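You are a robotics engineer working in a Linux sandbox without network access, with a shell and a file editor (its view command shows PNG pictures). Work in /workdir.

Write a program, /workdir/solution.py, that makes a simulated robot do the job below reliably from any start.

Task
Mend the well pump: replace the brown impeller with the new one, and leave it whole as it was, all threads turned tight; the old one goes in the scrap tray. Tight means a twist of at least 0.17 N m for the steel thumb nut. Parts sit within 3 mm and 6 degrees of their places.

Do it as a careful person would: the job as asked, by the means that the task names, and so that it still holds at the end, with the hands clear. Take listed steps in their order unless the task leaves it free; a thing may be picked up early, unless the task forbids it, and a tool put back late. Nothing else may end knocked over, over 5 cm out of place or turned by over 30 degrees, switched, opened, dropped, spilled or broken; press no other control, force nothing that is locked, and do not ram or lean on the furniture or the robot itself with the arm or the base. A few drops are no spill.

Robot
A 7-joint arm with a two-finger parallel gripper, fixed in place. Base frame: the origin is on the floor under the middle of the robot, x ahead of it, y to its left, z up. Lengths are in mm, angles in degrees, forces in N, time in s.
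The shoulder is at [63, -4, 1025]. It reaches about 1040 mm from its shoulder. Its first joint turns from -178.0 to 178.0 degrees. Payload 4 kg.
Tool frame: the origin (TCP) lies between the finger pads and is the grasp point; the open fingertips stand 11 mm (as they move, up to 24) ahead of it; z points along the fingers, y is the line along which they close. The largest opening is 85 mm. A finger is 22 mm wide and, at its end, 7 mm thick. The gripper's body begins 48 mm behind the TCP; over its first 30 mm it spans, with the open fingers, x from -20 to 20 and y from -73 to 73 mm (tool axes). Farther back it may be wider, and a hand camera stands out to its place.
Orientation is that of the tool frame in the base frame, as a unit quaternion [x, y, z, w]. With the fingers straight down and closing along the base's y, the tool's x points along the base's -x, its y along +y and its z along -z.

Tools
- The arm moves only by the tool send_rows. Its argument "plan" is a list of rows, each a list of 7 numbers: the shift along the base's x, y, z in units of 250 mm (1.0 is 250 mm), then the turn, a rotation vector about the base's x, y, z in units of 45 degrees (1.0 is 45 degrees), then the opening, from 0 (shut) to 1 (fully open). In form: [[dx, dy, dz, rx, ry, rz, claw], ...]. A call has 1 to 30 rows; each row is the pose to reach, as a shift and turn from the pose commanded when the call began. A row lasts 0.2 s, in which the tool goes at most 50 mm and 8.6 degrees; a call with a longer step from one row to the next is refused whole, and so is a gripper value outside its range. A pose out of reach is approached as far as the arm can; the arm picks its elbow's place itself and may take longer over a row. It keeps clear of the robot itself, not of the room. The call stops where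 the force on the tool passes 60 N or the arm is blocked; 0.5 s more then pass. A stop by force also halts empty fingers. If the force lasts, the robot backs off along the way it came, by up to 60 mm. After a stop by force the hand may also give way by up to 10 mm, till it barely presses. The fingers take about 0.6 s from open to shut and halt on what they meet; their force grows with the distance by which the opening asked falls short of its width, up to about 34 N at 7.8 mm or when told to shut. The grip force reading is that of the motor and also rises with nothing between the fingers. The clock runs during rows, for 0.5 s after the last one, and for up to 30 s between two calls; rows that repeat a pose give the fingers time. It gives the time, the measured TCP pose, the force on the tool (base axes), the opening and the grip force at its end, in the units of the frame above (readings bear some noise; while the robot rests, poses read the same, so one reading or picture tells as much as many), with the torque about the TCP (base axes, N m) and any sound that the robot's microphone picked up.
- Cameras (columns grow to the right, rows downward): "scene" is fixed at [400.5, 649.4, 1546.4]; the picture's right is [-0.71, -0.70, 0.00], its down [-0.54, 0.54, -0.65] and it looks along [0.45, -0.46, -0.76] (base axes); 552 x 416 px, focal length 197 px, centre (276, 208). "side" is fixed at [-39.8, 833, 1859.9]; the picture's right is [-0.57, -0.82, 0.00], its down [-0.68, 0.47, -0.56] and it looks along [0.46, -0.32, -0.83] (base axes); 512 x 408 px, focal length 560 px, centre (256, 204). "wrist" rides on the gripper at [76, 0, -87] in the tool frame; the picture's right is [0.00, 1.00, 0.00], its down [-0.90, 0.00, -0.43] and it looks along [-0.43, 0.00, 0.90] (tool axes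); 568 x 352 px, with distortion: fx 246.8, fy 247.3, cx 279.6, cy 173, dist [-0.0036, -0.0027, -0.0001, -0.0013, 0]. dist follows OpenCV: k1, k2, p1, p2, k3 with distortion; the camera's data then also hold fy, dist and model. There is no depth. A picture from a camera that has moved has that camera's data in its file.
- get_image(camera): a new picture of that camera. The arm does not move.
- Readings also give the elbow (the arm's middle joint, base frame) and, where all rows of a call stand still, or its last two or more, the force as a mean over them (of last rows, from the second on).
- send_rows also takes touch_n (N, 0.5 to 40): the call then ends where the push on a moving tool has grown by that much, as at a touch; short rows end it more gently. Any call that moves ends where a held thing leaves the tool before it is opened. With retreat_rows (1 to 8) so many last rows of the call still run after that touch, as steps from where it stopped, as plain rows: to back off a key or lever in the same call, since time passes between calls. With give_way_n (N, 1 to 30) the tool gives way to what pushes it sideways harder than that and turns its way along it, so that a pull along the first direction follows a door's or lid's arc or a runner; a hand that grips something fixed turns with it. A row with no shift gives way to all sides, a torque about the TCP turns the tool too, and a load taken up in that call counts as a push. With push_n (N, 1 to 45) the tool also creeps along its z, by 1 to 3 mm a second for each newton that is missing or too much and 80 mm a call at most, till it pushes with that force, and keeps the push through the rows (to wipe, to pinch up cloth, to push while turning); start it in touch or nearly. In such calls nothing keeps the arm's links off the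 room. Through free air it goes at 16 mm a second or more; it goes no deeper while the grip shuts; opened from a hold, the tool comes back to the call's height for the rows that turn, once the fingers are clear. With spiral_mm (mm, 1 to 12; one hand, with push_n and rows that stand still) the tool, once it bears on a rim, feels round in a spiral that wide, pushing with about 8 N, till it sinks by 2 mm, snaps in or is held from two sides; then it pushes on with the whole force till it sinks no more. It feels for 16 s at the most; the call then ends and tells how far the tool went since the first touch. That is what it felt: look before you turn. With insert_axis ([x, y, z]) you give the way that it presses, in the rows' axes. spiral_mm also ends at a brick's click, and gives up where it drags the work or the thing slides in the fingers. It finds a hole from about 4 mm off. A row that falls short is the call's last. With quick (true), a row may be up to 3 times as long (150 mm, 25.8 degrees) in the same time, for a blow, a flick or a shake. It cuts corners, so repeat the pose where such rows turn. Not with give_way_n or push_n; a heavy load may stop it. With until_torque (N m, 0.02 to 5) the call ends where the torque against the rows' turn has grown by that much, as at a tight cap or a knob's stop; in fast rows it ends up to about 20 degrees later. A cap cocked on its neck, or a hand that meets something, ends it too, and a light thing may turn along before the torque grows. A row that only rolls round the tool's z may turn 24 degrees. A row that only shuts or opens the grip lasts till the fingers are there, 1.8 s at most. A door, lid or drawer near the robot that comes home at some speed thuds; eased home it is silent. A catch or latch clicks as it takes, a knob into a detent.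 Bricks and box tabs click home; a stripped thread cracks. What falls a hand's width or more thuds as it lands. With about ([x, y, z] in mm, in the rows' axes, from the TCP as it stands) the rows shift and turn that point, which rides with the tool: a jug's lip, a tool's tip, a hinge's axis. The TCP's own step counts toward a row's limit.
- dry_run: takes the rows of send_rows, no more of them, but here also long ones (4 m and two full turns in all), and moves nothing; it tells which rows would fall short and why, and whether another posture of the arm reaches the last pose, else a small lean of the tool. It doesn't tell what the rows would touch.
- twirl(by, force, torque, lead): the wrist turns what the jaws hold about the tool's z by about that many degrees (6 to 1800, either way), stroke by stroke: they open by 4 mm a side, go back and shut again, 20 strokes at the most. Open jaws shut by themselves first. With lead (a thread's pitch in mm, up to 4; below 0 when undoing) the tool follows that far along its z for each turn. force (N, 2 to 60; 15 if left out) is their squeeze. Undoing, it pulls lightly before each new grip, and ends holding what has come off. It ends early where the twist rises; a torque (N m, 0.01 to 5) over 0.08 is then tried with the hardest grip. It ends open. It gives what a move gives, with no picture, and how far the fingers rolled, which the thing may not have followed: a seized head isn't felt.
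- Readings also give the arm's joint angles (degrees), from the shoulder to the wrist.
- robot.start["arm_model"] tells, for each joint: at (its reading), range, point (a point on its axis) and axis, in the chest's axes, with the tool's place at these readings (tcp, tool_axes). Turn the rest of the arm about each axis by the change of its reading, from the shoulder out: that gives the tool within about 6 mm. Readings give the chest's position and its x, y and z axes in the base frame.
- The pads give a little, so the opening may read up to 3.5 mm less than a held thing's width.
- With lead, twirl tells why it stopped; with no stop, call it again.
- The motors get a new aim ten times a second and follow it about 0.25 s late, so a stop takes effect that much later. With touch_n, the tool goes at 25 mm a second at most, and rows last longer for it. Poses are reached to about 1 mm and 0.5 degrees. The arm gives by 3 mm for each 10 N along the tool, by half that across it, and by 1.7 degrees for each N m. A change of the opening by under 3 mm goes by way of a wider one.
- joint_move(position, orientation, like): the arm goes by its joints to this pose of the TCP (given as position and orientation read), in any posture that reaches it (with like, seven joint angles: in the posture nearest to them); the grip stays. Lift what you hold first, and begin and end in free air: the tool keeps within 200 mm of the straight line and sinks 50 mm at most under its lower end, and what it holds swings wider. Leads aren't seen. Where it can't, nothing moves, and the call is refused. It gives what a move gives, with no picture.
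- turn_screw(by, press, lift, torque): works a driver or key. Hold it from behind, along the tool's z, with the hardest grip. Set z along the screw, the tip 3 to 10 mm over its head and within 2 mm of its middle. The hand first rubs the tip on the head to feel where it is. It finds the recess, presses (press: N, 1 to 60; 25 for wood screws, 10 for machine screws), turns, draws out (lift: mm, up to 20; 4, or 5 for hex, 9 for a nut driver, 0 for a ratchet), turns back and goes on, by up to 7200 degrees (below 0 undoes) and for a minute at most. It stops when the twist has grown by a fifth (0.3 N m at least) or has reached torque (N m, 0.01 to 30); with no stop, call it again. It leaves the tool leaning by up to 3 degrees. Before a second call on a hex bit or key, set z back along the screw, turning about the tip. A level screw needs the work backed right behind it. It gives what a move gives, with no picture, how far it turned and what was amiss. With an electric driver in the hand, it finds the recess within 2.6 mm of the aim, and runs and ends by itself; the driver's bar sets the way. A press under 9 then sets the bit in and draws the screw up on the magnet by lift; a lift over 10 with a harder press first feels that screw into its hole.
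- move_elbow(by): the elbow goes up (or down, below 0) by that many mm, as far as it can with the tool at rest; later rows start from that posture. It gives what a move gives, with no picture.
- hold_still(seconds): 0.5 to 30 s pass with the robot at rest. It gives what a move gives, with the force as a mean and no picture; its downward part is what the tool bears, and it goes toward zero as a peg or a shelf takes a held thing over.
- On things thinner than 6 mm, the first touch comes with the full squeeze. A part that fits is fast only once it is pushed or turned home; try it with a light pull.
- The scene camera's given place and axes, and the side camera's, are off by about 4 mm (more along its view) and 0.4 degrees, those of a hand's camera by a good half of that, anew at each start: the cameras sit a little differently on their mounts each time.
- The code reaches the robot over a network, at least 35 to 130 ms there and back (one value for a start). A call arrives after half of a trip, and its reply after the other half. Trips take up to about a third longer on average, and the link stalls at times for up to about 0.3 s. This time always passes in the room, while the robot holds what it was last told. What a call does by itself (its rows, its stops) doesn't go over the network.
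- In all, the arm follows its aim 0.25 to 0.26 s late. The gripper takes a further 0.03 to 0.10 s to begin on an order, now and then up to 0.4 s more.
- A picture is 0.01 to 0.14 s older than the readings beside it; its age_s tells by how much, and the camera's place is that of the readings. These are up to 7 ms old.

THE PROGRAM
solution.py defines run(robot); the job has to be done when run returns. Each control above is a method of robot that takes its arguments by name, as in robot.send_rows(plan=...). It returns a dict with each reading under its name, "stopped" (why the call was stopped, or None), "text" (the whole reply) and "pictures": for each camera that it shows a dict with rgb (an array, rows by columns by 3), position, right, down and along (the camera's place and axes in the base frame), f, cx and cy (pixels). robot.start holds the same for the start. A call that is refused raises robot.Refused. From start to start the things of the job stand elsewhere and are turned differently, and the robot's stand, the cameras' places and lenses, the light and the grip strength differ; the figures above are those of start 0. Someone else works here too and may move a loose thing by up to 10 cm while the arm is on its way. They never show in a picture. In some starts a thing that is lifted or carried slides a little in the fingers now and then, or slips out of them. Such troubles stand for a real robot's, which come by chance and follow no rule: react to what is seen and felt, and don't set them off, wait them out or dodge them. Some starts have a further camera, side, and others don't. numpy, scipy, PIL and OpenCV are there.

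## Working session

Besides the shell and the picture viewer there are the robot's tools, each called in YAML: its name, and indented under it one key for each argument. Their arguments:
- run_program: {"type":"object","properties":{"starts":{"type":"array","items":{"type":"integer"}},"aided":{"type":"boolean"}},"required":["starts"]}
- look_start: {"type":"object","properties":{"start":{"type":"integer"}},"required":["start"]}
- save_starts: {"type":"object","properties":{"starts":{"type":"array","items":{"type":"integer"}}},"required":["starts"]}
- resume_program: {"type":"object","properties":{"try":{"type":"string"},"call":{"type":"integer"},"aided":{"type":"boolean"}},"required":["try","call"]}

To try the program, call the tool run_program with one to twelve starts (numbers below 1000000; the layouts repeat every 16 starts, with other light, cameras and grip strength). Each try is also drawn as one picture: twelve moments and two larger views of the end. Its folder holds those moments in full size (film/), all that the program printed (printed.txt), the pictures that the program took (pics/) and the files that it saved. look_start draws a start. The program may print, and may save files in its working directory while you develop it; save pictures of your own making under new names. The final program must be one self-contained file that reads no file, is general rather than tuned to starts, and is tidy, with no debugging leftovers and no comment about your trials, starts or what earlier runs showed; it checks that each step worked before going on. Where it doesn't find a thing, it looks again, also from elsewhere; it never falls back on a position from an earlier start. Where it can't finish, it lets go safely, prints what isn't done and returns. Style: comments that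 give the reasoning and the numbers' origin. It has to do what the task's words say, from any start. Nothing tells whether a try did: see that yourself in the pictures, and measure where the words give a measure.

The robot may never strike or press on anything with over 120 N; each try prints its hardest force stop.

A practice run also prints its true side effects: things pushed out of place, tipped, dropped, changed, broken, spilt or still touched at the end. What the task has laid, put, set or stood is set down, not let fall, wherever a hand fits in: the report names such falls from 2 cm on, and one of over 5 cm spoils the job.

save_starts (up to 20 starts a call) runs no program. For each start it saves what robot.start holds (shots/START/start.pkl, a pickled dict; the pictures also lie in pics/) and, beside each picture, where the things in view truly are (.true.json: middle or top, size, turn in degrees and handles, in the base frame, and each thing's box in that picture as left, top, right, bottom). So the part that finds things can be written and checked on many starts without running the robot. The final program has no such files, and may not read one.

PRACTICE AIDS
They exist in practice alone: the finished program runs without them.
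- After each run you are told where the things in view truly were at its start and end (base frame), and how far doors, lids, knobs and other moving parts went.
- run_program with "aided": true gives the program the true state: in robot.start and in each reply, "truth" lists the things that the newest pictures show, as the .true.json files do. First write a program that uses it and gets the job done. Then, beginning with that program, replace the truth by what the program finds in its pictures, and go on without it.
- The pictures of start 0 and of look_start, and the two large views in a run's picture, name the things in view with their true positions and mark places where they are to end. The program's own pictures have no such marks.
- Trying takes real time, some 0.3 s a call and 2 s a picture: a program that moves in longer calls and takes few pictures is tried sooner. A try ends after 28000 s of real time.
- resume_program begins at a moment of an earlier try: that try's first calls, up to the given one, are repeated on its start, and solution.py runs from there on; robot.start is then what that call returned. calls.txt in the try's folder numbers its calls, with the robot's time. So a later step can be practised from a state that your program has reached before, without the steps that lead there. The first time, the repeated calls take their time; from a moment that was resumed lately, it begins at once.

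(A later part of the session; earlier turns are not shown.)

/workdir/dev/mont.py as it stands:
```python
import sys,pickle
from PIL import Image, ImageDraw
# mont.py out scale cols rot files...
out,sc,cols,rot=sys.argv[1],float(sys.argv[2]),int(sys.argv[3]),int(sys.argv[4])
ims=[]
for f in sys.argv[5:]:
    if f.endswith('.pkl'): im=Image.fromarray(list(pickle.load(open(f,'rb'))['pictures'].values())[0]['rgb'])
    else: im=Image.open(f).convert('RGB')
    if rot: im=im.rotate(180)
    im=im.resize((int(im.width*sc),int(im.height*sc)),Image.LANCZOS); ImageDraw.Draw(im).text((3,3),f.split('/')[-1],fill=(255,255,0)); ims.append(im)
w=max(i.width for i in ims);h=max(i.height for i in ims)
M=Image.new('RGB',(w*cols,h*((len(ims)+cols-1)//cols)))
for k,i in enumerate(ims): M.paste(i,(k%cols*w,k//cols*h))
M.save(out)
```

run_program:
  starts: [0,1,2,3,4,7,8,11,12,13,14,15]
  aided: true

```text
start 0: the program ran to its end; ended at 22 s after 18 calls; force stops 0; side effects: none; picture: runs/006_start0/film.png
truly, at the start (base frame, mm): impeller middle [438.0, 350.0, 729.0], turned -15.0 degrees; steel sleeve middle [548.0, 463.0, 803.0], turned -45.0 degrees; brass pump head middle [548.0, 463.0, 859.0], turned -45.0 degrees; steel thumb nut middle [511.0, 500.0, 860.0], turned -45.0 degrees; steel thumb nut middle [585.0, 426.0, 860.0], turned -45.0 degrees; scrap tray top [427.0, 569.0, 724.0], turned -20.0 degrees
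truly, at the end (base frame, mm): impeller middle [438.0, 350.0, 729.0], turned -15.0 degrees; steel sleeve middle [548.0, 463.0, 803.0], turned -45.0 degrees; brass pump head middle [548.0, 463.0, 859.0], turned -45.0 degrees; steel thumb nut middle [511.0, 500.0, 860.0], turned -45.0 degrees; steel thumb nut middle [585.0, 426.0, 860.0], turned -45.0 degrees; scrap tray top [427.0, 569.0, 724.0], turned -20.0 degrees; scrap tray middle [427.0, 569.0, 734.0], turned -20.0 degrees; pump leaflet middle [809.0, 608.0, 853.0], turned -60.0 degrees
move_elbow{'by': 150} t 0.9 [374.6, 266.4, 1129.7] [0. 0. 0.] err [-0.1  0.1  0. ] F [-0.1, 0.2, -1.0] T [-0.03, 0.0, -0.02] open 85.1 0.1 J3/7 -2.2 139.4 
    | out of reach, approached as far as the arm can: row 1
move t 2.8 [549.0, 232.7, 1068.0] [-34.6  -0.   -0.1] err [ 1.6  0.3 -2. ] F [1.1, -0.5, -0.1] T [-0.02, 0.0, 0.02] open 85.1 0.1 J3/7 5.8 122.2 
roll t 5.9 [546.8, 233.2, 1070.0] [-174.7   -0.3   -0. ] err [-0.6  0.8  0. ] F [-0.5, 0.2, -0.1] T [0.0, -0.02, 0.04] open 85.1 0.1 J3/7 55.8 0.2 
move t 8.5 [317.3, 474.1, 1068.6] [121.5  -0.2  -0. ] err [-0.4 -0.4 -1.4] F [-0.2, -0.3, 0.4] T [-0.02, -0.03, -0.02] open 85.1 0.1 J3/7 74.2 -92.0 
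move t 11.4 [546.2, 496.4, 960.2] [90.2 -0.2 -0.2] err [-1.8 -1.6  0.2] F [0.7, -0.1, 0.2] T [0.03, -0.02, -0.01] open 85.1 0.1 J3/7 69.0 -134.6 
move t 12.6 [547.0, 499.2, 926.0] [90.2 -0.1 -0.1] err [-1.   1.2  1. ] F [0.3, 0.1, -0.2] T [0.04, -0.01, 0.02] open 85.1 0.1 J3/7 69.5 -126.1 
roll t 14.4 [547.7, 498.6, 926.0] [164.3   0.    0. ] err [-0.3  0.6  1. ] F [1.0, 0.8, 0.2] T [-0.03, 0.01, 0.0] open 85.1 0.0 J3/7 21.5 -58.2 
move t 15.9 [512.4, 464.1, 925.6] [-1.8e+02 -1.0e-01 -2.0e-01] err [-0.6  1.1  0.6] F [-0.6, 0.5, -0.9] T [0.01, 0.0, 0.02] open 85.1 0.0 J3/7 19.7 -38.3 
roll t 17.7 [513.3, 463.0, 924.7] [-1.058e+02 -1.000e-01  2.000e-01] err [ 0.3  0.  -0.3] F [0.8, 0.1, 0.1] T [0.0, 0.02, 0.03] open 85.1 0.2 J3/7 -34.6 16.1 
move t 18.8 [548.8, 427.3, 924.2] [-89.8   0.2   0. ] err [ 0.8 -0.7 -0.8] F [0.5, -1.0, 0.8] T [-0.02, -0.02, 0.05] open 85.1 0.1 J3/7 -37.1 35.8 
roll t 20.8 [548.5, 427.5, 923.9] [-15.7   0.    0. ] err [ 0.5 -0.5 -1.1] F [0.4, -0.2, -0.8] T [0.02, 0.03, 0.0] open 85.1 0.1 J3/7 -59.4 103.1 
move t 22.1 [583.6, 463.4, 923.9] [-0.3  0.1 -0.1] err [ 0.6  0.4 -1.1] F [0.8, -0.1, -0.5] T [-0.03, 0.0, 0.04] open 85.1 0.1 J3/7 -56.7 132.0

start 1: the program ran to its end; ended at 22 s after 18 calls; force stops 0; side effects: none; picture: runs/006_start1/film.png
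truly, at the start (base frame, mm): impeller middle [471.0, 368.0, 729.0], turned 75.0 degrees; steel sleeve middle [513.0, 498.0, 803.0], turned -45.0 degrees; brass pump head middle [513.0, 498.0, 859.0], turned -45.0 degrees; steel thumb nut middle [476.0, 535.0, 860.0], turned -45.0 degrees; steel thumb nut middle [550.0, 462.0, 860.0], turned -45.0 degrees; scrap tray top [297.0, 550.0, 724.0], turned 112.0 degrees
truly, at the end (base frame, mm): impeller middle [471.0, 368.0, 729.0], turned 75.0 degrees; steel sleeve middle [513.0, 498.0, 803.0], turned -45.0 degrees; brass pump head middle [513.0, 498.0, 859.0], turned -45.0 degrees; steel thumb nut middle [476.0, 535.0, 860.0], turned -45.0 degrees; steel thumb nut middle [550.0, 462.0, 860.0], turned -45.0 degrees; scrap tray top [297.0, 550.0, 724.0], turned 112.0 degrees; pump leaflet middle [598.0, 655.0, 853.0], turned -40.0 degrees; scrap tray middle [297.0, 550.0, 734.0], turned 112.0 degrees
move_elbow{'by': 150} t 0.9 [147.4, 345.9, 1129.7] [0. 0. 0.] err [-0.1  0.   0. ] F [0.0, 0.2, 0.0] T [0.01, -0.01, -0.01] open 85.2 0.0 J3/7 0.1 104.4 
    | out of reach, approached as far as the arm can: row 1
move t 3.6 [528.9, 267.4, 1069.5] [-30.3  -0.1  -0.1] err [-0.1 -0.2 -0.5] F [0.3, 0.5, -0.6] T [-0.01, -0.01, 0.04] open 85.2 0.2 J3/7 18.3 126.5 
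roll t 6.7 [530.2, 268.0, 1068.9] [-170.2    0.    -0.2] err [ 1.2  0.4 -1.1] F [0.0, 0.6, -0.2] T [-0.03, 0.02, -0.02] open 85.2 0.1 J3/7 51.7 -0.8 
move t 9.1 [283.3, 489.4, 1066.6] [1.256e+02 1.000e-01 1.000e-01] err [ 1.2 -2.8 -3.4] F [-0.2, -0.5, 0.4] T [0.0, -0.02, 0.02] open 85.2 0.0 J3/7 69.5 -93.6 
move t 11.8 [504.5, 533.1, 961.5] [91.2  0.  -0.3] err [-8.5  0.1  1.5] F [0.1, 0.3, 0.4] T [0.01, 0.01, 0.01] open 85.2 0.0 J3/7 62.8 -138.3 
    | out of reach, approached as far as the arm can: row 6 (row 6: joint 4 at its end (1 is at the shoulder); short by 9.0 mm and 1.0 degrees)
move t 12.8 [514.8, 533.2, 925.0] [89.8 -0.1  0.2] err [1.8 0.2 0. ] F [1.1, -0.3, -0.6] T [0.02, 0.0, 0.02] open 85.2 0.0 J3/7 62.8 -133.8 
roll t 14.7 [514.1, 531.0, 926.4] [ 1.64e+02 -2.00e-01  1.00e-01] err [ 1.1 -2.   1.4] F [0.8, 0.2, -0.1] T [0.02, 0.0, 0.0] open 85.2 0.0 J3/7 17.8 -63.1 
move t 16.1 [477.3, 499.2, 925.0] [-1.799e+02 -0.000e+00  1.000e-01] err [-0.7  1.2  0. ] F [-0.2, 0.0, 0.1] T [-0.04, 0.02, 0.02] open 85.2 0.0 J3/7 16.1 -44.2 
roll t 17.7 [478.6, 496.5, 926.7] [-105.7   -0.2    0.4] err [ 0.6 -1.5  1.7] F [0.9, -0.4, 0.5] T [-0.05, 0.03, 0.03] open 85.2 0.0 J3/7 -38.7 10.7 
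move t 18.9 [513.8, 461.7, 930.0] [-90.   -0.2   0.1] err [ 0.8 -1.3  5. ] F [-0.1, 0.7, 0.5] T [0.01, 0.01, 0.03] open 85.2 0.0 J3/7 -41.1 30.1 
roll t 20.8 [513.9, 461.8, 927.8] [-15.9  -0.3   0.3] err [ 0.9 -1.2  2.8] F [1.0, -0.5, -0.6] T [-0.04, 0.03, 0.02] open 85.2 0.0 J3/7 -58.7 98.5 
move t 22.1 [549.0, 496.4, 925.0] [-0.  -0.3  0.1] err [ 1.  -1.6  0. ] F [0.4, 1.1, 1.1] T [0.0, -0.02, 0.0] open 85.2 0.1 J3/7 -56.6 126.2

start 2: the program ran to its end; ended at 31 s after 34 calls; force stops 0; side effects: none; picture: runs/006_start2/film.png
truly, at the start (base frame, mm): impeller middle [306.0, 384.0, 729.0], turned -161.0 degrees; steel sleeve middle [407.0, 392.0, 803.0], turned -45.0 degrees; brass pump head middle [407.0, 392.0, 859.0], turned -45.0 degrees; steel thumb nut middle [370.0, 429.0, 860.0], turned -45.0 degrees; steel thumb nut middle [443.0, 356.0, 860.0], turned -45.0 degrees; scrap tray top [256.0, 563.0, 724.0], turned 114.0 degrees; scrap tray middle [256.0, 563.0, 734.0], turned 114.0 degrees
truly, at the end (base frame, mm): impeller middle [306.0, 384.0, 729.0], turned -161.0 degrees; steel sleeve middle [407.0, 392.0, 803.0], turned -45.0 degrees; brass pump head middle [407.0, 392.0, 859.0], turned -45.0 degrees; steel thumb nut middle [370.0, 429.0, 860.0], turned -45.0 degrees; steel thumb nut middle [443.0, 356.0, 860.0], turned -45.0 degrees; scrap tray top [256.0, 563.0, 724.0], turned 114.0 degrees; scrap tray middle [256.0, 563.0, 734.0], turned 114.0 degrees; pump leaflet middle [601.0, 607.0, 853.0], turned -49.0 degrees
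 0.4, 0.4] T [0.0, 0.01, 0.01] open 85.2 0.1 J3/7 84.2 -100.4 
roll t 12.8 [406.8, 426.9, 925.4] [164.    0.3  -0. ] err [-0.2 -0.1  0.4] F [-0.3, -0.4, -0.1] T [-0.01, 0.02, 0.03] open 85.2 0.2 J3/7 31.5 -51.4 
move t 13.9 [371.6, 392.0, 924.2] [-1.798e+02  1.000e-01  0.000e+00] err [-0.4  0.  -0.8] F [0.1, 0.4, 0.1] T [-0.03, 0.0, -0.01] open 85.2 0.2 J3/7 27.8 -37.1 
roll t 15.5 [371.9, 391.9, 925.1] [-105.5    0.     0.2] err [-0.1 -0.1  0.1] F [-0.8, -0.5, 0.4] T [0.0, 0.03, 0.02] open 85.2 0.1 J3/7 -31.2 6.7 
move t 16.7 [407.5, 356.2, 925.2] [-90.   -0.1   0.2] err [ 0.5 -0.8  0.2] F [-0.4, 0.6, -0.4] T [0.03, 0.01, 0.0] open 85.2 0.0 J3/7 -35.0 25.9 
roll t 18.3 [407.4, 356.7, 925.0] [-16.1   0.1   0.1] err [ 0.4 -0.3  0. ] F [-0.7, -0.1, 0.5] T [-0.01, 0.0, 0.01] open 85.2 0.0 J3/7 -87.4 71.2 
move t 19.5 [441.5, 392.1, 924.9] [-0.2 -0.  -0.1] err [-0.5  0.1 -0.1] F [0.3, 0.5, -0.6] T [0.01, 0.04, 0.02] open 85.2 0.0 J3/7 -86.4 92.4 
move t 21.1 [299.4, 480.8, 899.7] [-0.2 -0.1 -0.1] err [-0.6  0.8 -0.3] F [0.1, -0.5, -0.5] T [0.03, -0.01, -0.04] open 85.2 0.0 J3/7 -84.4 72.6 
roll t 22.3 [300.0, 479.8, 899.9] [-37.1   0.1  -0.1] err [ 0.  -0.2 -0.1] F [-0.1, -1.0, 0.0] T [0.02, 0.0, 0.01] open 85.2 0.1 J3/7 -60.0 47.2 
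move t 23.2 [299.8, 480.5, 900.5] [-44.9   0.1  -0. ] err [-0.2  0.5  0.5] F [0.1, -0.9, -0.5] T [0.01, -0.01, 0.0] open 85.2 0.1 J3/7 -58.2 40.2 
roll t 24.4 [300.3, 480.3, 900.3] [-82.3   0.2   0. ] err [0.3 0.3 0.3] F [-0.5, -0.2, -0.8] T [0.01, -0.01, -0.01] open 85.2 0.1 J3/7 -30.8 17.7 
move t 25.4 [300.0, 480.6, 900.5] [-90.    0.2   0. ] err [0.  0.6 0.5] F [0.1, -0.1, -0.2] T [-0.06, 0.02, 0.04] open 85.2 0.0 J3/7 -28.9 11.0 
roll t 26.5 [300.0, 479.8, 900.6] [-1.271e+02 -1.000e-01 -3.000e-01] err [ 0.  -0.2  0.6] F [-0.2, -0.1, 0.6] T [0.04, -0.03, -0.01] open 85.2 0.1 J3/7 0.1 -10.0 
move t 27.5 [299.9, 480.0, 900.6] [-1.35e+02 -1.00e-01 -3.00e-01] err [-0.1  0.   0.6] F [-0.4, -0.4, -0.7] T [-0.02, -0.03, -0.01] open 85.2 0.1 J3/7 1.9 -17.0 
roll t 28.6 [299.9, 480.7, 900.0] [-1.721e+02 -1.000e-01 -1.000e-01] err [-0.1  0.7  0. ] F [-0.2, -0.6, 0.0] T [0.02, -0.05, 0.0] open 85.2 0.1 J3/7 31.0 -38.7 
move t 29.5 [299.9, 480.7, 899.9] [-1.799e+02 -1.000e-01 -1.000e-01] err [-0.1  0.7 -0.1] F [0.4, -0.1, 0.1] T [0.01, 0.0, 0.01] open 85.2 0.2 J3/7 32.7 -45.6 
move t 31.0 [299.9, 480.7, 899.8] [-1.798e+02 -1.000e-01 -1.000e-01] err [-0.1  0.7 -0.2] F [0.26, 0.13, 0.2] T [-0.02, -0.05, -0.02] open 24.3 0.0 J3/7 32.6 -45.6

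start 3: the program ran to its end; ended at 20 s after 18 calls; force stops 0; side effects: none; picture: runs/006_start3/film.png
truly, at the start (base frame, mm): impeller middle [464.0, 454.0, 729.0], turned -151.0 degrees; steel sleeve middle [371.0, 428.0, 803.0], turned -45.0 degrees; brass pump head middle [371.0, 428.0, 859.0], turned -45.0 degrees; steel thumb nut middle [335.0, 464.0, 860.0], turned -45.0 degrees; steel thumb nut middle [408.0, 391.0, 860.0], turned -45.0 degrees; scrap tray top [227.0, 559.0, 724.0], turned 55.0 degrees; scrap tray middle [227.0, 559.0, 734.0], turned 55.0 degrees
truly, at the end (base frame, mm): impeller middle [464.0, 454.0, 729.0], turned -151.0 degrees; steel sleeve middle [371.0, 428.0, 803.0], turned -45.0 degrees; brass pump head middle [371.0, 428.0, 859.0], turned -45.0 degrees; steel thumb nut middle [335.0, 464.0, 860.0], turned -45.0 degrees; steel thumb nut middle [408.0, 391.0, 860.0], turned -45.0 degrees; scrap tray top [227.0, 559.0, 724.0], turned 55.0 degrees; scrap tray middle [227.0, 559.0, 734.0], turned 55.0 degrees; pump leaflet middle [461.0, 711.0, 853.0], turned -57.0 degrees
move_elbow{'by': 150} t 0.9 [311.6, 338.0, 1102.4] [0. 0. 0.] err [-0.1  0.   0. ] F [0.4, 0.2, -1.2] T [-0.01, 0.03, -0.03] open 85.2 0.1 J3/7 0.4 127.0 
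    | out of reach, approached as far as the arm can: row 1
move t 2.6 [440.5, 276.1, 1070.1] [-24.1   0.1  -0. ] err [1.  0.4 0.1] F [0.3, 0.2, -0.8] T [-0.01, 0.02, 0.01] open 85.2 0.1 J3/7 7.3 122.6 
roll t 5.6 [439.1, 275.8, 1070.8] [-1.723e+02 -2.000e-01 -1.000e-01] err [-0.4  0.1  0.8] F [0.3, 0.8, 0.6] T [0.01, 0.02, -0.04] open 85.2 0.1 J3/7 68.0 -2.2 
move t 7.9 [205.9, 446.1, 1070.1] [ 1.32e+02 -0.00e+00 -1.00e-01] err [0.9 0.  0.1] F [-0.6, 0.1, 0.0] T [-0.01, 0.0, -0.04] open 85.2 0.0 J3/7 88.0 -83.0 
move t 9.9 [371.7, 462.6, 960.2] [89.8  0.2 -0.1] err [ 0.7 -0.4  0.2] F [0.2, -0.4, 0.6] T [0.0, -0.01, 0.03] open 85.2 0.1 J3/7 83.5 -109.3 
move t 10.9 [370.7, 464.2, 926.8] [89.8  0.1 -0.2] err [-0.3  1.2  1.8] F [0.0, 0.2, -0.5] T [0.0, -0.03, -0.02] open 85.2 0.1 J3/7 82.9 -107.5 
roll t 12.7 [370.9, 463.4, 925.5] [164.1   0.2  -0. ] err [-0.1  0.4  0.5] F [-0.6, 0.1, -0.5] T [-0.02, 0.01, 0.0] open 85.2 0.0 J3/7 28.7 -58.1 
move t 13.9 [336.3, 427.9, 924.6] [-1.798e+02  1.000e-01  1.000e-01] err [ 0.3 -0.1 -0.4] F [-0.2, 0.9, -0.1] T [0.02, 0.04, 0.01] open 85.2 0.1 J3/7 25.0 -44.3 
roll t 15.5 [336.8, 428.1, 924.9] [-1.057e+02  1.000e-01 -2.000e-01] err [ 0.8  0.1 -0.1] F [-0.2, -0.2, -0.2] T [-0.01, 0.0, 0.0] open 85.2 0.1 J3/7 -33.2 0.4 
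move t 16.7 [369.4, 394.3, 924.2] [-90.2   0.1  -0.1] err [-1.6  1.3 -0.8] F [0.5, 0.9, -0.6] T [0.01, -0.01, -0.01] open 85.2 0.0 J3/7 -37.2 18.8 
roll t 18.4 [370.9, 393.3, 924.0] [-16.   -0.   -0.1] err [-0.1  0.3 -1. ] F [-0.3, 0.1, 0.3] T [0.04, -0.03, -0.03] open 85.2 0.0 J3/7 -87.5 65.6 
move t 19.6 [405.2, 427.5, 923.6] [-0.2  0.1 -0. ] err [-0.8 -0.5 -1.4] F [0.9, 0.3, -0.2] T [0.03, 0.0, -0.01] open 85.2 0.1 J3/7 -86.8 87.3

start 4: the program ran to its end; ended at 21 s after 18 calls; force stops 0; side effects: none; picture: runs/006_start4/film.png
truly, at the start (base frame, mm): impeller middle [169.0, 480.0, 729.0], turned -48.0 degrees; steel sleeve middle [442.0, 428.0, 803.0], turned -45.0 degrees; brass pump head middle [442.0, 428.0, 859.0], turned -45.0 degrees; steel thumb nut middle [405.0, 464.0, 860.0], turned -45.0 degrees; steel thumb nut middle [479.0, 391.0, 860.0], turned -45.0 degrees; scrap tray top [317.0, 546.0, 724.0], turned -89.0 degrees
truly, at the end (base frame, mm): impeller middle [169.0, 480.0, 729.0], turned -48.0 degrees; steel sleeve middle [442.0, 428.0, 803.0], turned -45.0 degrees; brass pump head middle [442.0, 428.0, 859.0], turned -45.0 degrees; steel thumb nut middle [405.0, 464.0, 860.0], turned -45.0 degrees; steel thumb nut middle [479.0, 391.0, 860.0], turned -45.0 degrees; scrap tray top [317.0, 546.0, 724.0], turned -89.0 degrees; scrap tray middle [317.0, 546.0, 734.0], turned -89.0 degrees; pump leaflet middle [575.0, 688.0, 853.0], turned -28.0 degrees
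move_elbow{'by': 150} t 1.4 [264.0, 267.8, 1159.9] [0. 0. 0.] err [-0.1  0.   0. ] F [-0.4, -0.3, -0.2] T [-0.01, -0.01, 0.03] open 85.1 0.0 J3/7 -2.5 127.4 
    | out of reach, approached as far as the arm can: row 1
move t 3.6 [504.9, 257.7, 1072.0] [-29.7  -0.1   0.1] err [ 1.2 -1.1  2. ] F [0.5, -0.5, 0.9] T [-0.02, -0.01, 0.02] open 85.1 0.1 J3/7 9.6 123.7 
roll t 6.6 [503.3, 259.2, 1070.9] [-1.7e+02  1.0e-01 -2.0e-01] err [-0.4  0.4  0.9] F [0.7, 0.2, 0.6] T [-0.04, 0.02, 0.04] open 85.1 0.1 J3/7 63.8 4.2 
move t 9.1 [266.1, 471.6, 1068.0] [126.4   0.3  -0.2] err [-0.8  1.4 -2. ] F [-1.1, -0.1, -0.5] T [-0.02, 0.01, 0.0] open 85.1 0.2 J3/7 84.4 -86.4 
move t 10.9 [441.9, 462.7, 959.1] [90.   0.1  0.2] err [-0.1 -0.3 -0.9] F [-0.4, 0.2, 0.0] T [0.01, -0.03, 0.01] open 85.1 0.0 J3/7 79.9 -109.5 
move t 11.9 [442.8, 462.6, 925.1] [90.2  0.   0. ] err [ 0.8 -0.4  0.1] F [-0.3, 0.9, -0.6] T [0.0, 0.0, -0.05] open 85.1 0.0 J3/7 79.9 -107.3 
roll t 13.7 [442.3, 462.5, 925.4] [ 1.644e+02 -1.000e-01 -1.000e-01] err [ 0.3 -0.5  0.4] F [1.0, -0.1, -0.1] T [0.03, 0.0, 0.03] open 85.1 0.2 J3/7 26.4 -54.0 
move t 15.0 [405.8, 427.5, 924.8] [-179.8    0.2   -0.2] err [-1.2 -0.5 -0.2] F [0.3, -1.0, 0.4] T [-0.01, 0.01, -0.01] open 85.1 0.1 J3/7 23.1 -39.4 
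roll t 16.7 [406.5, 427.4, 923.9] [-105.8   -0.2    0. ] err [-0.5 -0.6 -1.1] F [0.1, 0.2, -0.7] T [0.01, -0.04, 0.01] open 85.1 0.1 J3/7 -35.3 5.5 
move t 17.9 [442.1, 392.0, 925.3] [-90.1   0.    0.2] err [ 0.1 -1.   0.3] F [-0.4, 0.0, 0.6] T [0.01, 0.02, 0.0] open 85.1 0.0 J3/7 -39.0 24.5 
roll t 19.8 [442.3, 393.4, 925.1] [-15.7   0.    0.2] err [0.3 0.4 0.1] F [0.6, 0.2, -0.8] T [0.02, -0.02, -0.01] open 85.1 0.1 J3/7 -65.4 85.8 
move t 21.1 [477.9, 426.4, 924.6] [-0.1  0.1 -0.3] err [ 0.9 -1.6 -0.4] F [-0.4, 0.8, -1.1] T [0.0, -0.02, -0.04] open 85.1 0.3 J3/7 -65.5 105.9

start 7: the program ran to its end; ended at 19 s after 18 calls; force stops 0; side effects: none; picture: runs/006_start7/film.png
truly, at the start (base frame, mm): impeller middle [630.0, -322.0, 729.0], turned -147.0 degrees; steel sleeve middle [463.0, -406.0, 803.0], turned -135.0 degrees; brass pump head middle [463.0, -406.0, 859.0], turned -135.0 degrees; steel thumb nut middle [500.0, -370.0, 860.0], turned -135.0 degrees; steel thumb nut middle [427.0, -443.0, 860.0], turned -135.0 degrees; scrap tray top [564.0, -149.0, 724.0], turned -110.0 degrees; scrap tray middle [564.0, -149.0, 734.0], turned -110.0 degrees
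truly, at the end (base frame, mm): impeller middle [630.0, -322.0, 729.0], turned -147.0 degrees; steel sleeve middle [463.0, -406.0, 803.0], turned -135.0 degrees; brass pump head middle [463.0, -406.0, 859.0], turned -135.0 degrees; steel thumb nut middle [500.0, -370.0, 860.0], turned -135.0 degrees; steel thumb nut middle [427.0, -443.0, 860.0], turned -135.0 degrees; scrap tray top [564.0, -149.0, 724.0], turned -110.0 degrees; pump leaflet middle [609.0, -665.0, 853.0], turned -143.0 degrees; scrap tray middle [564.0, -149.0, 734.0], turned -110.0 degrees
move_elbow{'by': 150} t 0.9 [414.3, -143.2, 1132.1] [0. 0. 0.] err [-0.1 -0.2  0. ] F [1.1, -0.1, -0.7] T [-0.01, 0.03, 0.0] open 85.4 0.1 J3/7 32.3 -152.0 
    | out of reach, approached as far as the arm can: row 1
move t 2.7 [515.9, -234.3, 1069.0] [32.9  0.1 -0.1] err [ 0.5 -0.1 -1. ] F [-0.2, -0.1, -0.3] T [0.0, 0.01, 0.01] open 85.4 0.1 J3/7 27.3 -110.1 
roll t 5.3 [516.0, -235.0, 1069.7] [172.9   0.    0.2] err [ 0.6 -0.8 -0.3] F [0.5, -0.9, 0.8] T [0.04, 0.02, 0.05] open 85.4 0.0 J3/7 -62.6 -4.3 
move t 7.8 [291.3, -458.0, 1070.6] [-123.3   -0.     0.3] err [ 0.5 -0.9  0.6] F [-0.1, -0.4, 0.0] T [-0.01, -0.04, 0.01] open 85.4 0.1 J3/7 -84.7 85.7 
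move t 9.5 [463.3, -441.5, 960.3] [-89.8   0.   -0.2] err [ 0.3 -0.5  0.3] F [0.4, -1.4, -0.4] T [0.08, 0.04, -0.01] open 85.4 0.1 J3/7 -80.8 106.6 
move t 10.5 [463.5, -440.6, 925.3] [-90.   -0.1  -0.1] err [0.5 0.4 0.3] F [0.2, -0.1, -0.2] T [-0.01, 0.01, -0.03] open 85.4 0.0 J3/7 -79.4 104.5 
roll t 12.2 [463.1, -439.8, 924.6] [-164.1    0.     0. ] err [ 0.1  1.2 -0.4] F [0.5, 0.4, -0.1] T [-0.08, 0.01, 0.01] open 85.4 0.0 J3/7 -27.3 51.0 
move t 13.4 [427.3, -405.8, 925.9] [-1.8e+02 -2.0e-01 -1.0e-01] err [-0.7  0.2  0.9] F [-0.5, 0.0, 0.4] T [-0.02, -0.01, 0.01] open 85.4 0.0 J3/7 -24.4 35.7 
roll t 15.0 [427.5, -406.3, 925.9] [105.7   0.   -0.2] err [-0.5 -0.3  0.9] F [-1.5, 0.3, -0.1] T [0.04, -0.06, 0.04] open 85.4 0.0 J3/7 34.0 -9.4 
move t 16.2 [461.4, -370.9, 924.5] [90.2  0.2  0. ] err [-1.6  0.1 -0.5] F [-0.1, -0.3, -0.6] T [0.02, -0.06, 0.01] open 85.4 0.1 J3/7 37.6 -28.4 
roll t 18.0 [462.8, -370.6, 924.4] [15.7  0.1 -0.1] err [-0.2  0.4 -0.6] F [0.5, -0.8, -0.8] T [0.01, 0.0, -0.02] open 85.4 0.1 J3/7 66.4 -88.8 
move t 19.2 [499.3, -406.6, 925.4] [-0.1  0.1 -0. ] err [ 1.3 -0.6  0.4] F [0.1, -0.3, 0.7] T [0.01, 0.01, 0.0] open 85.4 0.1 J3/7 66.5 -108.6

start 8: the program ran to its end; ended at 20 s after 18 calls; force stops 0; side effects: none; picture: runs/006_start8/film.png
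truly, at the start (base frame, mm): impeller middle [399.0, 433.0, 729.0], turned 165.0 degrees; steel sleeve middle [477.0, 463.0, 803.0], turned -45.0 degrees; brass pump head middle [477.0, 463.0, 859.0], turned -45.0 degrees; steel thumb nut middle [441.0, 500.0, 860.0], turned -45.0 degrees; steel thumb nut middle [514.0, 426.0, 860.0], turned -45.0 degrees; scrap tray top [319.0, 555.0, 724.0], turned 56.0 degrees; scrap tray middle [319.0, 555.0, 734.0], turned 56.0 degrees
truly, at the end (base frame, mm): impeller middle [399.0, 433.0, 729.0], turned 165.0 degrees; steel sleeve middle [477.0, 463.0, 803.0], turned -45.0 degrees; brass pump head middle [477.0, 463.0, 859.0], turned -45.0 degrees; steel thumb nut middle [441.0, 500.0, 860.0], turned -45.0 degrees; steel thumb nut middle [514.0, 426.0, 860.0], turned -45.0 degrees; scrap tray top [319.0, 555.0, 724.0], turned 56.0 degrees; scrap tray middle [319.0, 555.0, 734.0], turned 56.0 degrees; pump leaflet middle [714.0, 670.0, 853.0], turned -57.0 degrees
move_elbow{'by': 150} t 0.9 [409.7, 299.5, 1081.5] [0. 0. 0.] err [-0.1  0.1  0. ] F [0.0, 1.5, 0.9] T [0.0, 0.0, 0.0] open 85.1 0.0 J3/7 0.1 139.6 
    | out of reach, approached as far as the arm can: row 1
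move t 2.5 [528.2, 266.7, 1068.2] [-30.    0.3   0.1] err [ 0.5 -3.2 -1.8] F [-0.1, 0.7, -0.5] T [0.0, 0.03, 0.0] open 85.1 0.1 J3/7 6.8 122.9 
roll t 5.5 [526.8, 270.2, 1069.4] [-170.1    0.     0. ] err [-0.9  0.3 -0.6] F [-0.4, 0.5, -0.9] T [-0.03, -0.01, 0.0] open 85.1 0.0 J3/7 56.4 0.7 
move t 8.1 [281.4, 495.5, 1070.2] [ 1.259e+02  2.000e-01 -1.000e-01] err [1.7 2.2 0.2] F [0.5, -0.4, 0.7] T [-0.03, -0.02, 0.02] open 85.1 0.1 J3/7 75.0 -92.1 
move t 10.2 [475.1, 497.8, 960.3] [90.   0.1  0.1] err [-1.9 -0.2  0.3] F [1.2, 0.6, 0.3] T [-0.02, -0.01, -0.03] open 85.1 0.0 J3/7 70.6 -119.5 
move t 11.2 [477.3, 498.8, 926.6] [90.   0.1 -0.1] err [0.3 0.8 1.6] F [-0.5, -0.5, 0.1] T [0.0, -0.01, -0.01] open 85.1 0.1 J3/7 71.4 -117.2 
roll t 13.0 [476.8, 497.6, 925.4] [ 1.644e+02 -0.000e+00 -1.000e-01] err [-0.2 -0.4  0.4] F [-1.0, 0.1, 0.2] T [-0.01, 0.0, 0.02] open 85.1 0.0 J3/7 18.9 -58.8 
move t 14.2 [441.7, 461.1, 925.6] [179.9  -0.   -0.2] err [-0.3 -1.9  0.6] F [-0.1, 0.6, 0.1] T [0.01, 0.01, 0.0] open 85.1 0.0 J3/7 15.8 -43.1 
roll t 15.9 [442.9, 462.8, 925.2] [-106.1    0.     0. ] err [ 0.9 -0.2  0.2] F [0.5, -0.9, 0.3] T [0.03, 0.11, 0.01] open 85.1 0.0 J3/7 -42.0 4.9 
move t 17.2 [476.6, 427.3, 924.9] [-90.    0.2   0. ] err [-0.4 -0.7 -0.1] F [0.1, 0.6, 0.4] T [0.03, 0.01, 0.0] open 85.1 0.0 J3/7 -45.1 24.1 
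roll t 19.1 [476.8, 427.6, 925.7] [-15.5   0.    0.1] err [-0.2 -0.4  0.7] F [-0.3, 0.2, -0.9] T [0.0, -0.02, 0.02] open 85.1 0.1 J3/7 -65.0 90.4 
move t 20.3 [512.2, 462.5, 925.0] [ 0.1  0.1 -0.1] err [ 0.2 -0.5  0. ] F [-0.5, 0.8, 0.2] T [0.01, 0.0, -0.02] open 85.1 0.2 J3/7 -66.8 112.4

start 11: the program ran to its end; ended at 21 s after 18 calls; force stops 0; side effects: none; picture: runs/006_start11/film.png
truly, at the start (base frame, mm): impeller middle [214.0, 637.0, 729.0], turned -17.0 degrees; steel sleeve middle [477.0, 534.0, 803.0], turned -45.0 degrees; brass pump head middle [477.0, 534.0, 859.0], turned -45.0 degrees; steel thumb nut middle [441.0, 571.0, 860.0], turned -45.0 degrees; steel thumb nut middle [514.0, 497.0, 860.0], turned -45.0 degrees; scrap tray top [341.0, 693.0, 724.0], turned -33.0 degrees
truly, at the end (base frame, mm): impeller middle [214.0, 637.0, 729.0], turned -17.0 degrees; steel sleeve middle [477.0, 534.0, 803.0], turned -45.0 degrees; brass pump head middle [477.0, 534.0, 859.0], turned -45.0 degrees; steel thumb nut middle [441.0, 571.0, 860.0], turned -45.0 degrees; steel thumb nut middle [514.0, 497.0, 860.0], turned -45.0 degrees; scrap tray top [341.0, 693.0, 724.0], turned -33.0 degrees; pump leaflet middle [599.0, 774.0, 853.0], turned -26.0 degrees; scrap tray middle [341.0, 693.0, 734.0], turned -33.0 degrees
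move_elbow{'by': 150} t 1.2 [422.8, 97.5, 1152.3] [0. 0. 0.] err [0.  0.1 0. ] F [0.7, -0.7, -0.2] T [-0.01, -0.02, -0.01] open 85.1 0.1 J3/7 -53.0 153.5 
    | out of reach, approached as far as the arm can: row 1
move t 3.3 [507.5, 303.8, 1068.0] [-25.8  -0.2   0.1] err [-0.1  1.7 -2. ] F [-0.5, 0.2, -0.4] T [0.0, -0.03, 0.02] open 85.1 0.0 J3/7 -41.1 105.0 
roll t 5.9 [507.1, 302.7, 1069.2] [-1.662e+02 -2.000e-01  1.000e-01] err [-0.5  0.6 -0.8] F [-0.2, -0.3, -0.2] T [0.06, -0.01, -0.01] open 85.1 0.0 J3/7 52.2 -1.1 
move t 8.5 [244.0, 506.1, 1070.2] [ 1.299e+02 -0.000e+00 -1.000e-01] err [-0.6 -1.4  0.2] F [-0.4, -0.2, -0.8] T [-0.01, -0.01, -0.02] open 85.1 0.1 J3/7 71.2 -93.3 
move t 11.1 [461.6, 564.2, 967.1] [93.1 -0.2 -0.2] err [-15.4  -4.8   7.1] F [-0.3, 0.7, 0.5] T [0.01, -0.01, 0.01] open 85.1 0.1 J3/7 63.2 -140.5 
    | out of reach, approached as far as the arm can: row 6 (row 6: joint 4 at its end (1 is at the shoulder); short by 22.0 mm and 3.0 degrees)
move t 12.3 [475.2, 566.8, 924.6] [90.1  0.1  0.1] err [-1.8 -2.2 -0.4] F [1.0, 0.5, 0.4] T [0.0, 0.01, 0.01] open 85.1 0.0 J3/7 63.3 -139.4 
roll t 14.2 [473.0, 567.3, 927.1] [164.1   0.    0.2] err [-4.  -1.7  2.1] F [-0.4, 0.7, 0.3] T [-0.05, -0.01, 0.02] open 85.1 0.1 J3/7 49.5 -66.3 
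move t 15.6 [438.4, 529.8, 925.8] [179.9   0.3  -0. ] err [-3.6 -4.2  0.8] F [-0.1, -1.1, -0.6] T [0.02, -0.02, -0.01] open 85.1 0.0 J3/7 47.4 -38.2 
roll t 17.2 [439.2, 530.6, 927.3] [-1.057e+02 -1.000e-01  3.000e-01] err [-2.8 -3.4  2.3] F [0.6, 1.1, -1.0] T [-0.03, 0.04, 0.02] open 85.1 0.1 J3/7 -7.5 17.1 
move t 18.3 [473.5, 496.2, 928.4] [-89.7  -0.2  -0. ] err [-3.5 -2.8  3.4] F [0.4, -0.3, -0.1] T [-0.01, 0.0, 0.04] open 85.1 0.2 J3/7 -10.7 36.2 
roll t 20.0 [474.3, 497.2, 927.5] [-15.6   0.    0.3] err [-2.7 -1.8  2.5] F [-0.1, -0.2, 0.5] T [0.02, -0.01, -0.02] open 85.1 0.0 J3/7 -57.7 94.5 
move t 21.4 [508.3, 533.4, 928.4] [-0.2 -0.1  0.1] err [-3.7 -0.6  3.4] F [0.8, 0.1, 0.7] T [0.0, 0.02, 0.03] open 85.1 0.1 J3/7 -57.8 122.3

start 12: the program ran to its end; ended at 23 s after 18 calls; force stops 0; side effects: none; picture: runs/006_start12/film.png
truly, at the start (base frame, mm): impeller middle [689.0, -9.0, 729.0], turned 98.0 degrees; steel sleeve middle [615.0, -60.0, 803.0], turned -90.0 degrees; brass pump head middle [615.0, -60.0, 859.0], turned -90.0 degrees; steel thumb nut middle [615.0, -8.0, 860.0], turned -90.0 degrees; steel thumb nut middle [615.0, -112.0, 860.0], turned -90.0 degrees; scrap tray top [529.0, 160.0, 724.0], turned -38.0 degrees
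truly, at the end (base frame, mm): impeller middle [689.0, -9.0, 729.0], turned 98.0 degrees; steel sleeve middle [615.0, -60.0, 803.0], turned -90.0 degrees; brass pump head middle [615.0, -60.0, 859.0], turned -90.0 degrees; steel thumb nut middle [615.0, -8.0, 860.0], turned -90.0 degrees; steel thumb nut middle [615.0, -112.0, 860.0], turned -90.0 degrees; scrap tray top [529.0, 160.0, 724.0], turned -38.0 degrees; pump leaflet middle [864.0, -108.0, 853.0], turned -96.0 degrees; scrap tray middle [529.0, 160.0, 734.0], turned -38.0 degrees
move_elbow{'by': 150} t 0.9 [334.1, -303.8, 1075.0] [0. 0. 0.] err [0.  0.  0.1] F [1.4, 0.5, -0.3] T [-0.02, -0.02, -0.02] open 85.2 0.1 J3/7 0.2 -131.8 
    | out of reach, approached as far as the arm can: row 1
move t 4.6 [548.3, 102.5, 1072.0] [71.7  0.1  0.1] err [0.6 0.4 2. ] F [-0.6, 0.6, -0.7] T [-0.05, 0.01, 0.03] open 85.2 0.1 J3/7 -26.6 -129.6 
roll t 7.8 [548.4, 101.6, 1071.1] [-1.402e+02 -1.000e-01 -0.000e+00] err [ 0.7 -0.5  1.1] F [0.3, -0.4, -0.7] T [0.03, -0.02, 0.02] open 85.2 0.1 J3/7 -63.5 3.2 
move t 10.9 [514.9, -203.9, 1070.4] [-84.3  -0.2   0.1] err [0.3 0.1 0.4] F [0.5, 0.7, -0.8] T [-0.01, 0.01, -0.01] open 85.2 0.1 J3/7 -82.9 85.4 
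move t 12.7 [639.7, -83.3, 959.9] [-44.9  -0.   -0.1] err [-0.   1.4 -0.1] F [0.4, -0.2, -0.9] T [-0.02, 0.01, -0.01] open 85.2 0.0 J3/7 -80.2 110.5 
move t 13.7 [639.9, -83.6, 924.2] [-45.   -0.   -0.1] err [ 0.2  1.1 -0.8] F [0.5, -0.1, -0.3] T [-0.02, 0.02, 0.02] open 85.2 0.1 J3/7 -78.6 108.7 
roll t 15.5 [640.2, -84.1, 925.5] [-1.191e+02  1.000e-01  2.000e-01] err [0.5 0.6 0.5] F [-0.1, 0.0, -0.3] T [-0.01, 0.0, 0.01] open 85.2 0.0 J3/7 -26.7 56.7 
move t 16.7 [590.6, -84.7, 925.3] [-1.351e+02  1.000e-01  1.000e-01] err [0.3 0.  0.3] F [0.3, 0.2, -0.3] T [-0.03, 0.0, 0.0] open 85.2 0.1 J3/7 -23.8 42.1 
roll t 18.3 [591.2, -84.0, 925.1] [ 1.507e+02 -1.000e-01  0.000e+00] err [0.9 0.7 0.1] F [1.0, 0.0, -0.5] T [0.01, 0.01, 0.0] open 85.2 0.1 J3/7 34.8 -2.8 
move t 19.4 [590.6, -35.2, 925.9] [ 1.35e+02 -0.00e+00 -1.00e-01] err [0.3 0.1 0.9] F [0.4, -0.1, -0.5] T [0.01, 0.0, 0.02] open 85.2 0.1 J3/7 38.2 -21.8 
roll t 21.3 [590.8, -34.8, 926.0] [61.  -0.1 -0.1] err [0.5 0.5 1. ] F [0.2, 0.4, 0.5] T [0.0, 0.0, -0.02] open 85.2 0.1 J3/7 66.1 -81.6 
move t 22.4 [640.2, -34.7, 924.9] [45.  -0.  -0.3] err [ 0.5  0.6 -0.1] F [-0.5, 0.5, -0.8] T [-0.01, 0.0, -0.03] open 85.2 0.1 J3/7 66.5 -101.1

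start 13: the program ran to its end; ended at 19 s after 15 calls; force stops 0; side effects: none; picture: runs/006_start13/film.png
truly, at the start (base frame, mm): impeller middle [448.0, 540.0, 729.0], turned 75.0 degrees; steel sleeve middle [510.0, 465.0, 803.0], turned 0.0 degrees; brass pump head middle [510.0, 465.0, 859.0], turned 0.0 degrees; steel thumb nut middle [458.0, 465.0, 860.0], turned 0.0 degrees; steel thumb nut middle [562.0, 465.0, 860.0], turned 0.0 degrees; scrap tray top [281.0, 427.0, 724.0], turned 33.0 degrees
truly, at the end (base frame, mm): impeller middle [448.0, 540.0, 729.0], turned 75.0 degrees; steel sleeve middle [510.0, 465.0, 803.0], turned 0.0 degrees; brass pump head middle [510.0, 465.0, 859.0], turned 0.0 degrees; steel thumb nut middle [458.0, 465.0, 860.0], turned 0.0 degrees; steel thumb nut middle [562.0, 465.0, 860.0], turned 0.0 degrees; scrap tray top [281.0, 427.0, 724.0], turned 33.0 degrees; scrap tray middle [281.0, 427.0, 734.0], turned 33.0 degrees; pump leaflet middle [418.0, 764.0, 853.0], turned 14.0 degrees
move_elbow{'by': 150} t 0.9 [271.7, 260.3, 1161.2] [0. 0. 0.] err [ 0.1 -0.1  0.1] F [-0.1, -0.8, 0.4] T [-0.01, 0.03, -0.02] open 85.6 0.1 J3/7 -0.8 129.3 
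    | out of reach, approached as far as the arm can: row 1
move t 3.3 [538.5, 251.7, 1069.7] [-31.9  -0.2  -0.2] err [ 1.4 -1.3 -0.3] F [-0.4, -0.1, 0.5] T [0.0, 0.0, 0.0] open 85.6 0.1 J3/7 11.5 124.4 
roll t 6.4 [537.7, 252.6, 1070.2] [-1.723e+02  1.000e-01 -3.000e-01] err [ 0.6 -0.4  0.2] F [-0.6, 0.2, 0.4] T [-0.02, -0.01, 0.0] open 85.6 0.1 J3/7 55.5 0.5 
move t 8.9 [296.4, 484.9, 1066.2] [ 1.241e+02 -1.000e-01 -1.000e-01] err [-0.8 -0.2 -3.8] F [-0.2, -0.2, 0.0] T [0.01, -0.01, 0.0] open 85.6 0.1 J3/7 73.2 -92.2 
move t 11.3 [485.6, 490.5, 961.9] [ 1.351e+02  1.000e-01 -0.000e+00] err [0.3 0.8 1.9] F [0.2, 0.0, 1.8] T [-0.04, 0.02, -0.01] open 85.6 0.1 J3/7 61.8 -75.5 
move t 13.1 [485.9, 490.3, 924.7] [ 1.35e+02  1.00e-01 -0.00e+00] err [ 0.6  0.6 -0.3] F [0.0, -1.0, 0.1] T [0.02, 0.05, -0.01] open 85.6 0.1 J3/7 62.9 -72.9 
roll t 15.0 [486.4, 490.2, 925.0] [-1.506e+02  1.000e-01 -2.000e-01] err [1.1 0.5 0. ] F [-0.3, -0.4, 0.2] T [0.01, -0.04, 0.0] open 85.6 0.0 J3/7 9.7 -15.9 
move t 16.2 [484.3, 441.3, 926.2] [-1.349e+02  0.000e+00 -1.000e-01] err [-1.   1.   1.2] F [0.5, 0.4, -0.3] T [0.02, 0.03, 0.02] open 85.6 0.1 J3/7 6.2 1.9 
roll t 18.0 [485.1, 440.6, 925.1] [-61.1   0.1   0.1] err [-0.2  0.3  0.1] F [0.1, 0.3, 0.1] T [0.01, 0.03, 0.0] open 85.6 0.0 J3/7 -50.5 51.5 
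move t 19.2 [535.1, 440.3, 926.0] [-44.9   0.1   0.2] err [0.4 0.  1. ] F [-0.2, 0.4, 0.0] T [0.01, 0.04, -0.02] open 85.6 0.0 J3/7 -53.7 73.8

start 14: the program ran to its end; ended at 22 s after 18 calls; force stops 0; side effects: none; picture: runs/006_start14/film.png
truly, at the start (base frame, mm): impeller middle [378.0, 398.0, 729.0], turned 162.0 degrees; steel sleeve middle [442.0, 428.0, 803.0], turned -45.0 degrees; brass pump head middle [442.0, 428.0, 859.0], turned -45.0 degrees; steel thumb nut middle [405.0, 464.0, 860.0], turned -45.0 degrees; steel thumb nut middle [479.0, 391.0, 860.0], turned -45.0 degrees; scrap tray top [261.0, 593.0, 724.0], turned -15.0 degrees
truly, at the end (base frame, mm): impeller middle [378.0, 398.0, 729.0], turned 162.0 degrees; steel sleeve middle [442.0, 428.0, 803.0], turned -45.0 degrees; brass pump head middle [442.0, 428.0, 859.0], turned -45.0 degrees; steel thumb nut middle [405.0, 464.0, 860.0], turned -45.0 degrees; steel thumb nut middle [479.0, 391.0, 860.0], turned -45.0 degrees; scrap tray top [261.0, 593.0, 724.0], turned -15.0 degrees; pump leaflet middle [690.0, 567.0, 853.0], turned -56.0 degrees; scrap tray middle [261.0, 593.0, 734.0], turned -15.0 degrees
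move_elbow{'by': 150} t 0.9 [173.2, 333.9, 1148.8] [0. 0. 0.] err [0.  0.1 0. ] F [-0.1, -0.7, -0.2] T [0.0, 0.01, -0.02] open 85.2 0.1 J3/7 -0.2 108.9 
    | out of reach, approached as far as the arm can: row 1
move t 3.5 [504.3, 257.3, 1069.0] [-29.7   0.1  -0.1] err [ 0.6 -1.5 -1. ] F [0.5, 0.3, -0.4] T [-0.02, -0.02, 0.01] open 85.2 0.0 J3/7 16.3 126.1 
roll t 6.4 [503.7, 258.9, 1070.4] [-1.699e+02  0.000e+00 -1.000e-01] err [-0.   0.1  0.4] F [0.7, 0.7, 0.1] T [0.0, -0.02, 0.01] open 85.2 0.0 J3/7 65.0 4.8 
move t 8.9 [266.4, 471.2, 1069.7] [ 1.263e+02 -1.000e-01 -1.000e-01] err [-0.5  1.  -0.3] F [0.3, -0.7, 0.8] T [0.02, 0.0, -0.01] open 85.2 0.1 J3/7 85.7 -85.7 
move t 11.4 [442.9, 463.5, 959.3] [89.8 -0.2  0.1] err [ 0.9  0.5 -0.7] F [-0.1, 0.5, -1.0] T [0.05, -0.03, 0.0] open 85.2 0.0 J3/7 81.6 -109.1 
move t 13.2 [443.1, 463.3, 923.7] [89.9  0.1 -0.1] err [ 1.1  0.3 -1.3] F [-0.1, -0.4, 0.4] T [0.0, -0.01, 0.02] open 85.2 0.0 J3/7 80.3 -107.5 
roll t 14.9 [442.8, 463.2, 925.1] [164.3   0.    0.2] err [0.8 0.2 0.1] F [1.0, -1.0, 0.7] T [-0.01, -0.01, 0.01] open 85.2 0.1 J3/7 28.1 -53.5 
move t 16.2 [407.3, 428.2, 925.6] [ 1.8e+02 -1.0e-01  1.0e-01] err [0.3 0.2 0.6] F [0.4, -0.5, -0.1] T [0.01, 0.01, -0.02] open 85.2 0.0 J3/7 24.7 -38.6 
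roll t 17.8 [407.2, 428.2, 926.0] [-106.     0.     0.2] err [0.2 0.2 1. ] F [0.2, -0.3, 0.7] T [0.01, 0.03, 0.0] open 85.2 0.1 J3/7 -33.6 6.2 
move t 19.1 [441.7, 393.3, 924.4] [-89.8   0.    0. ] err [-0.3  0.3 -0.6] F [-0.7, -0.8, 0.3] T [-0.02, 0.0, -0.02] open 85.2 0.0 J3/7 -37.4 25.7 
roll t 21.0 [442.0, 393.0, 925.4] [-15.7  -0.1   0. ] err [0.  0.  0.4] F [0.4, -0.4, -0.5] T [-0.06, -0.01, -0.02] open 85.2 0.1 J3/7 -62.2 87.1 
move t 22.2 [476.8, 428.4, 924.9] [0.  0.1 0.1] err [-0.2  0.4 -0.1] F [0.3, -0.2, -1.1] T [0.02, 0.0, 0.02] open 85.2 0.1 J3/7 -62.8 106.9

start 15: the program ran to its end; ended at 21 s after 19 calls; force stops 0; side effects: none; picture: runs/006_start15/film.png
truly, at the start (base frame, mm): impeller middle [667.0, 315.0, 729.0], turned -18.0 degrees; steel sleeve middle [548.0, 180.0, 803.0], turned -45.0 degrees; brass pump head middle [548.0, 180.0, 859.0], turned -45.0 degrees; steel thumb nut middle [511.0, 217.0, 860.0], turned -45.0 degrees; steel thumb nut middle [585.0, 143.0, 860.0], turned -45.0 degrees; scrap tray top [403.0, 179.0, 724.0], turned -145.0 degrees; scrap tray middle [403.0, 179.0, 734.0], turned -145.0 degrees
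truly, at the end (base frame, mm): impeller middle [667.0, 315.0, 729.0], turned -18.0 degrees; steel sleeve middle [548.0, 180.0, 803.0], turned -45.0 degrees; brass pump head middle [548.0, 180.0, 859.0], turned -45.0 degrees; steel thumb nut middle [511.0, 217.0, 860.0], turned -45.0 degrees; steel thumb nut middle [585.0, 143.0, 860.0], turned -45.0 degrees; scrap tray top [403.0, 179.0, 724.0], turned -145.0 degrees; scrap tray middle [403.0, 179.0, 734.0], turned -145.0 degrees; pump leaflet middle [737.0, 480.0, 853.0], turned -41.0 degrees
move_elbow{'by': 150} t 1.6 [457.8, 38.9, 1105.8] [0. 0. 0.] err [-0.1  0.2  0. ] F [0.6, -0.1, -0.7] T [0.0, 0.03, -0.01] open 84.8 0.2 J3/7 -42.7 163.7 
    | out of reach, approached as far as the arm can: row 1
roll t 2.8 [457.4, 39.1, 1104.9] [-41.9   0.2  -0.1] err [-0.5  0.4 -0.9] F [-0.1, -0.2, -0.6] T [0.03, -0.01, -0.03] open 84.8 0.0 J3/7 -9.5 130.6 
move t 4.0 [521.2, 17.8, 1070.6] [-57.7   0.1  -0.2] err [ 1.4 -0.2  0.6] F [-0.1, -0.2, 0.7] T [-0.01, -0.02, 0.02] open 84.8 0.0 J3/7 -6.1 118.2 
roll t 6.8 [520.3, 17.9, 1070.4] [ 1.54e+02 -1.00e-01  0.00e+00] err [ 0.5 -0.1  0.4] F [1.0, -0.4, 0.0] T [0.02, 0.02, 0.02] open 84.8 0.0 J3/7 69.1 -2.0 
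move t 9.2 [422.3, 286.2, 1071.0] [98.2  0.   0. ] err [0.9 1.4 1. ] F [0.0, 0.9, -0.2] T [-0.01, -0.04, -0.02] open 84.8 0.1 J3/7 90.2 -81.9 
move t 10.9 [546.1, 215.5, 957.0] [90.2 -0.2  0.4] err [-1.9  0.5 -3. ] F [0.0, -0.4, -0.2] T [-0.04, -0.02, 0.0] open 84.8 0.0 J3/7 80.6 -75.3 
move t 11.8 [547.3, 216.1, 924.3] [90.1 -0.3  0.2] err [-0.7  1.1 -0.7] F [-0.3, -0.4, 0.5] T [0.01, 0.0, 0.03] open 84.8 0.0 J3/7 78.8 -73.9 
roll t 13.4 [548.0, 215.9, 925.1] [ 1.643e+02 -1.000e-01 -1.000e-01] err [0.  0.9 0.1] F [-0.9, 0.2, -0.2] T [-0.02, 0.0, -0.01] open 84.8 0.1 J3/7 24.2 -27.3 
move t 14.7 [511.9, 181.4, 923.4] [-1.8e+02 -1.0e-01 -1.0e-01] err [-1.1  1.4 -1.6] F [-0.8, -0.3, 1.6] T [0.04, 0.01, 0.03] open 84.8 0.2 J3/7 20.5 -11.2 
roll t 16.4 [513.5, 179.6, 924.4] [-106.1    0.     0.2] err [ 0.5 -0.4 -0.6] F [0.1, -1.0, 0.8] T [0.04, 0.01, 0.01] open 84.8 0.1 J3/7 -38.2 32.1 
move t 17.6 [547.6, 145.8, 925.8] [-90.   -0.1   0.1] err [-0.4  0.8  0.8] F [0.0, 0.5, -1.0] T [0.0, 0.02, 0.01] open 84.8 0.0 J3/7 -41.5 51.7 
roll t 19.4 [548.5, 145.3, 926.5] [-15.9   0.    0.2] err [0.5 0.3 1.5] F [-0.2, -0.6, -0.2] T [-0.01, 0.02, 0.0] open 84.8 0.1 J3/7 -68.4 111.1 
move t 20.7 [582.4, 181.0, 924.4] [-0.1 -0.1 -0.1] err [-0.6  1.  -0.6] F [-0.2, -0.1, -0.5] T [-0.01, 0.03, -0.01] open 84.8 0.0 J3/7 -68.6 126.9
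```

```bash
cd /workdir; python3 dev/mont.py /tmp/m.png 0.85 4 1 runs/006_start{0,3,7,11,12,13,14,15}/*over.pkl; python3 dev/mont.py /tmp/m2.png 1.2 3 0 runs/006_start2/*hand.pkl
```

```text
(no output)
```

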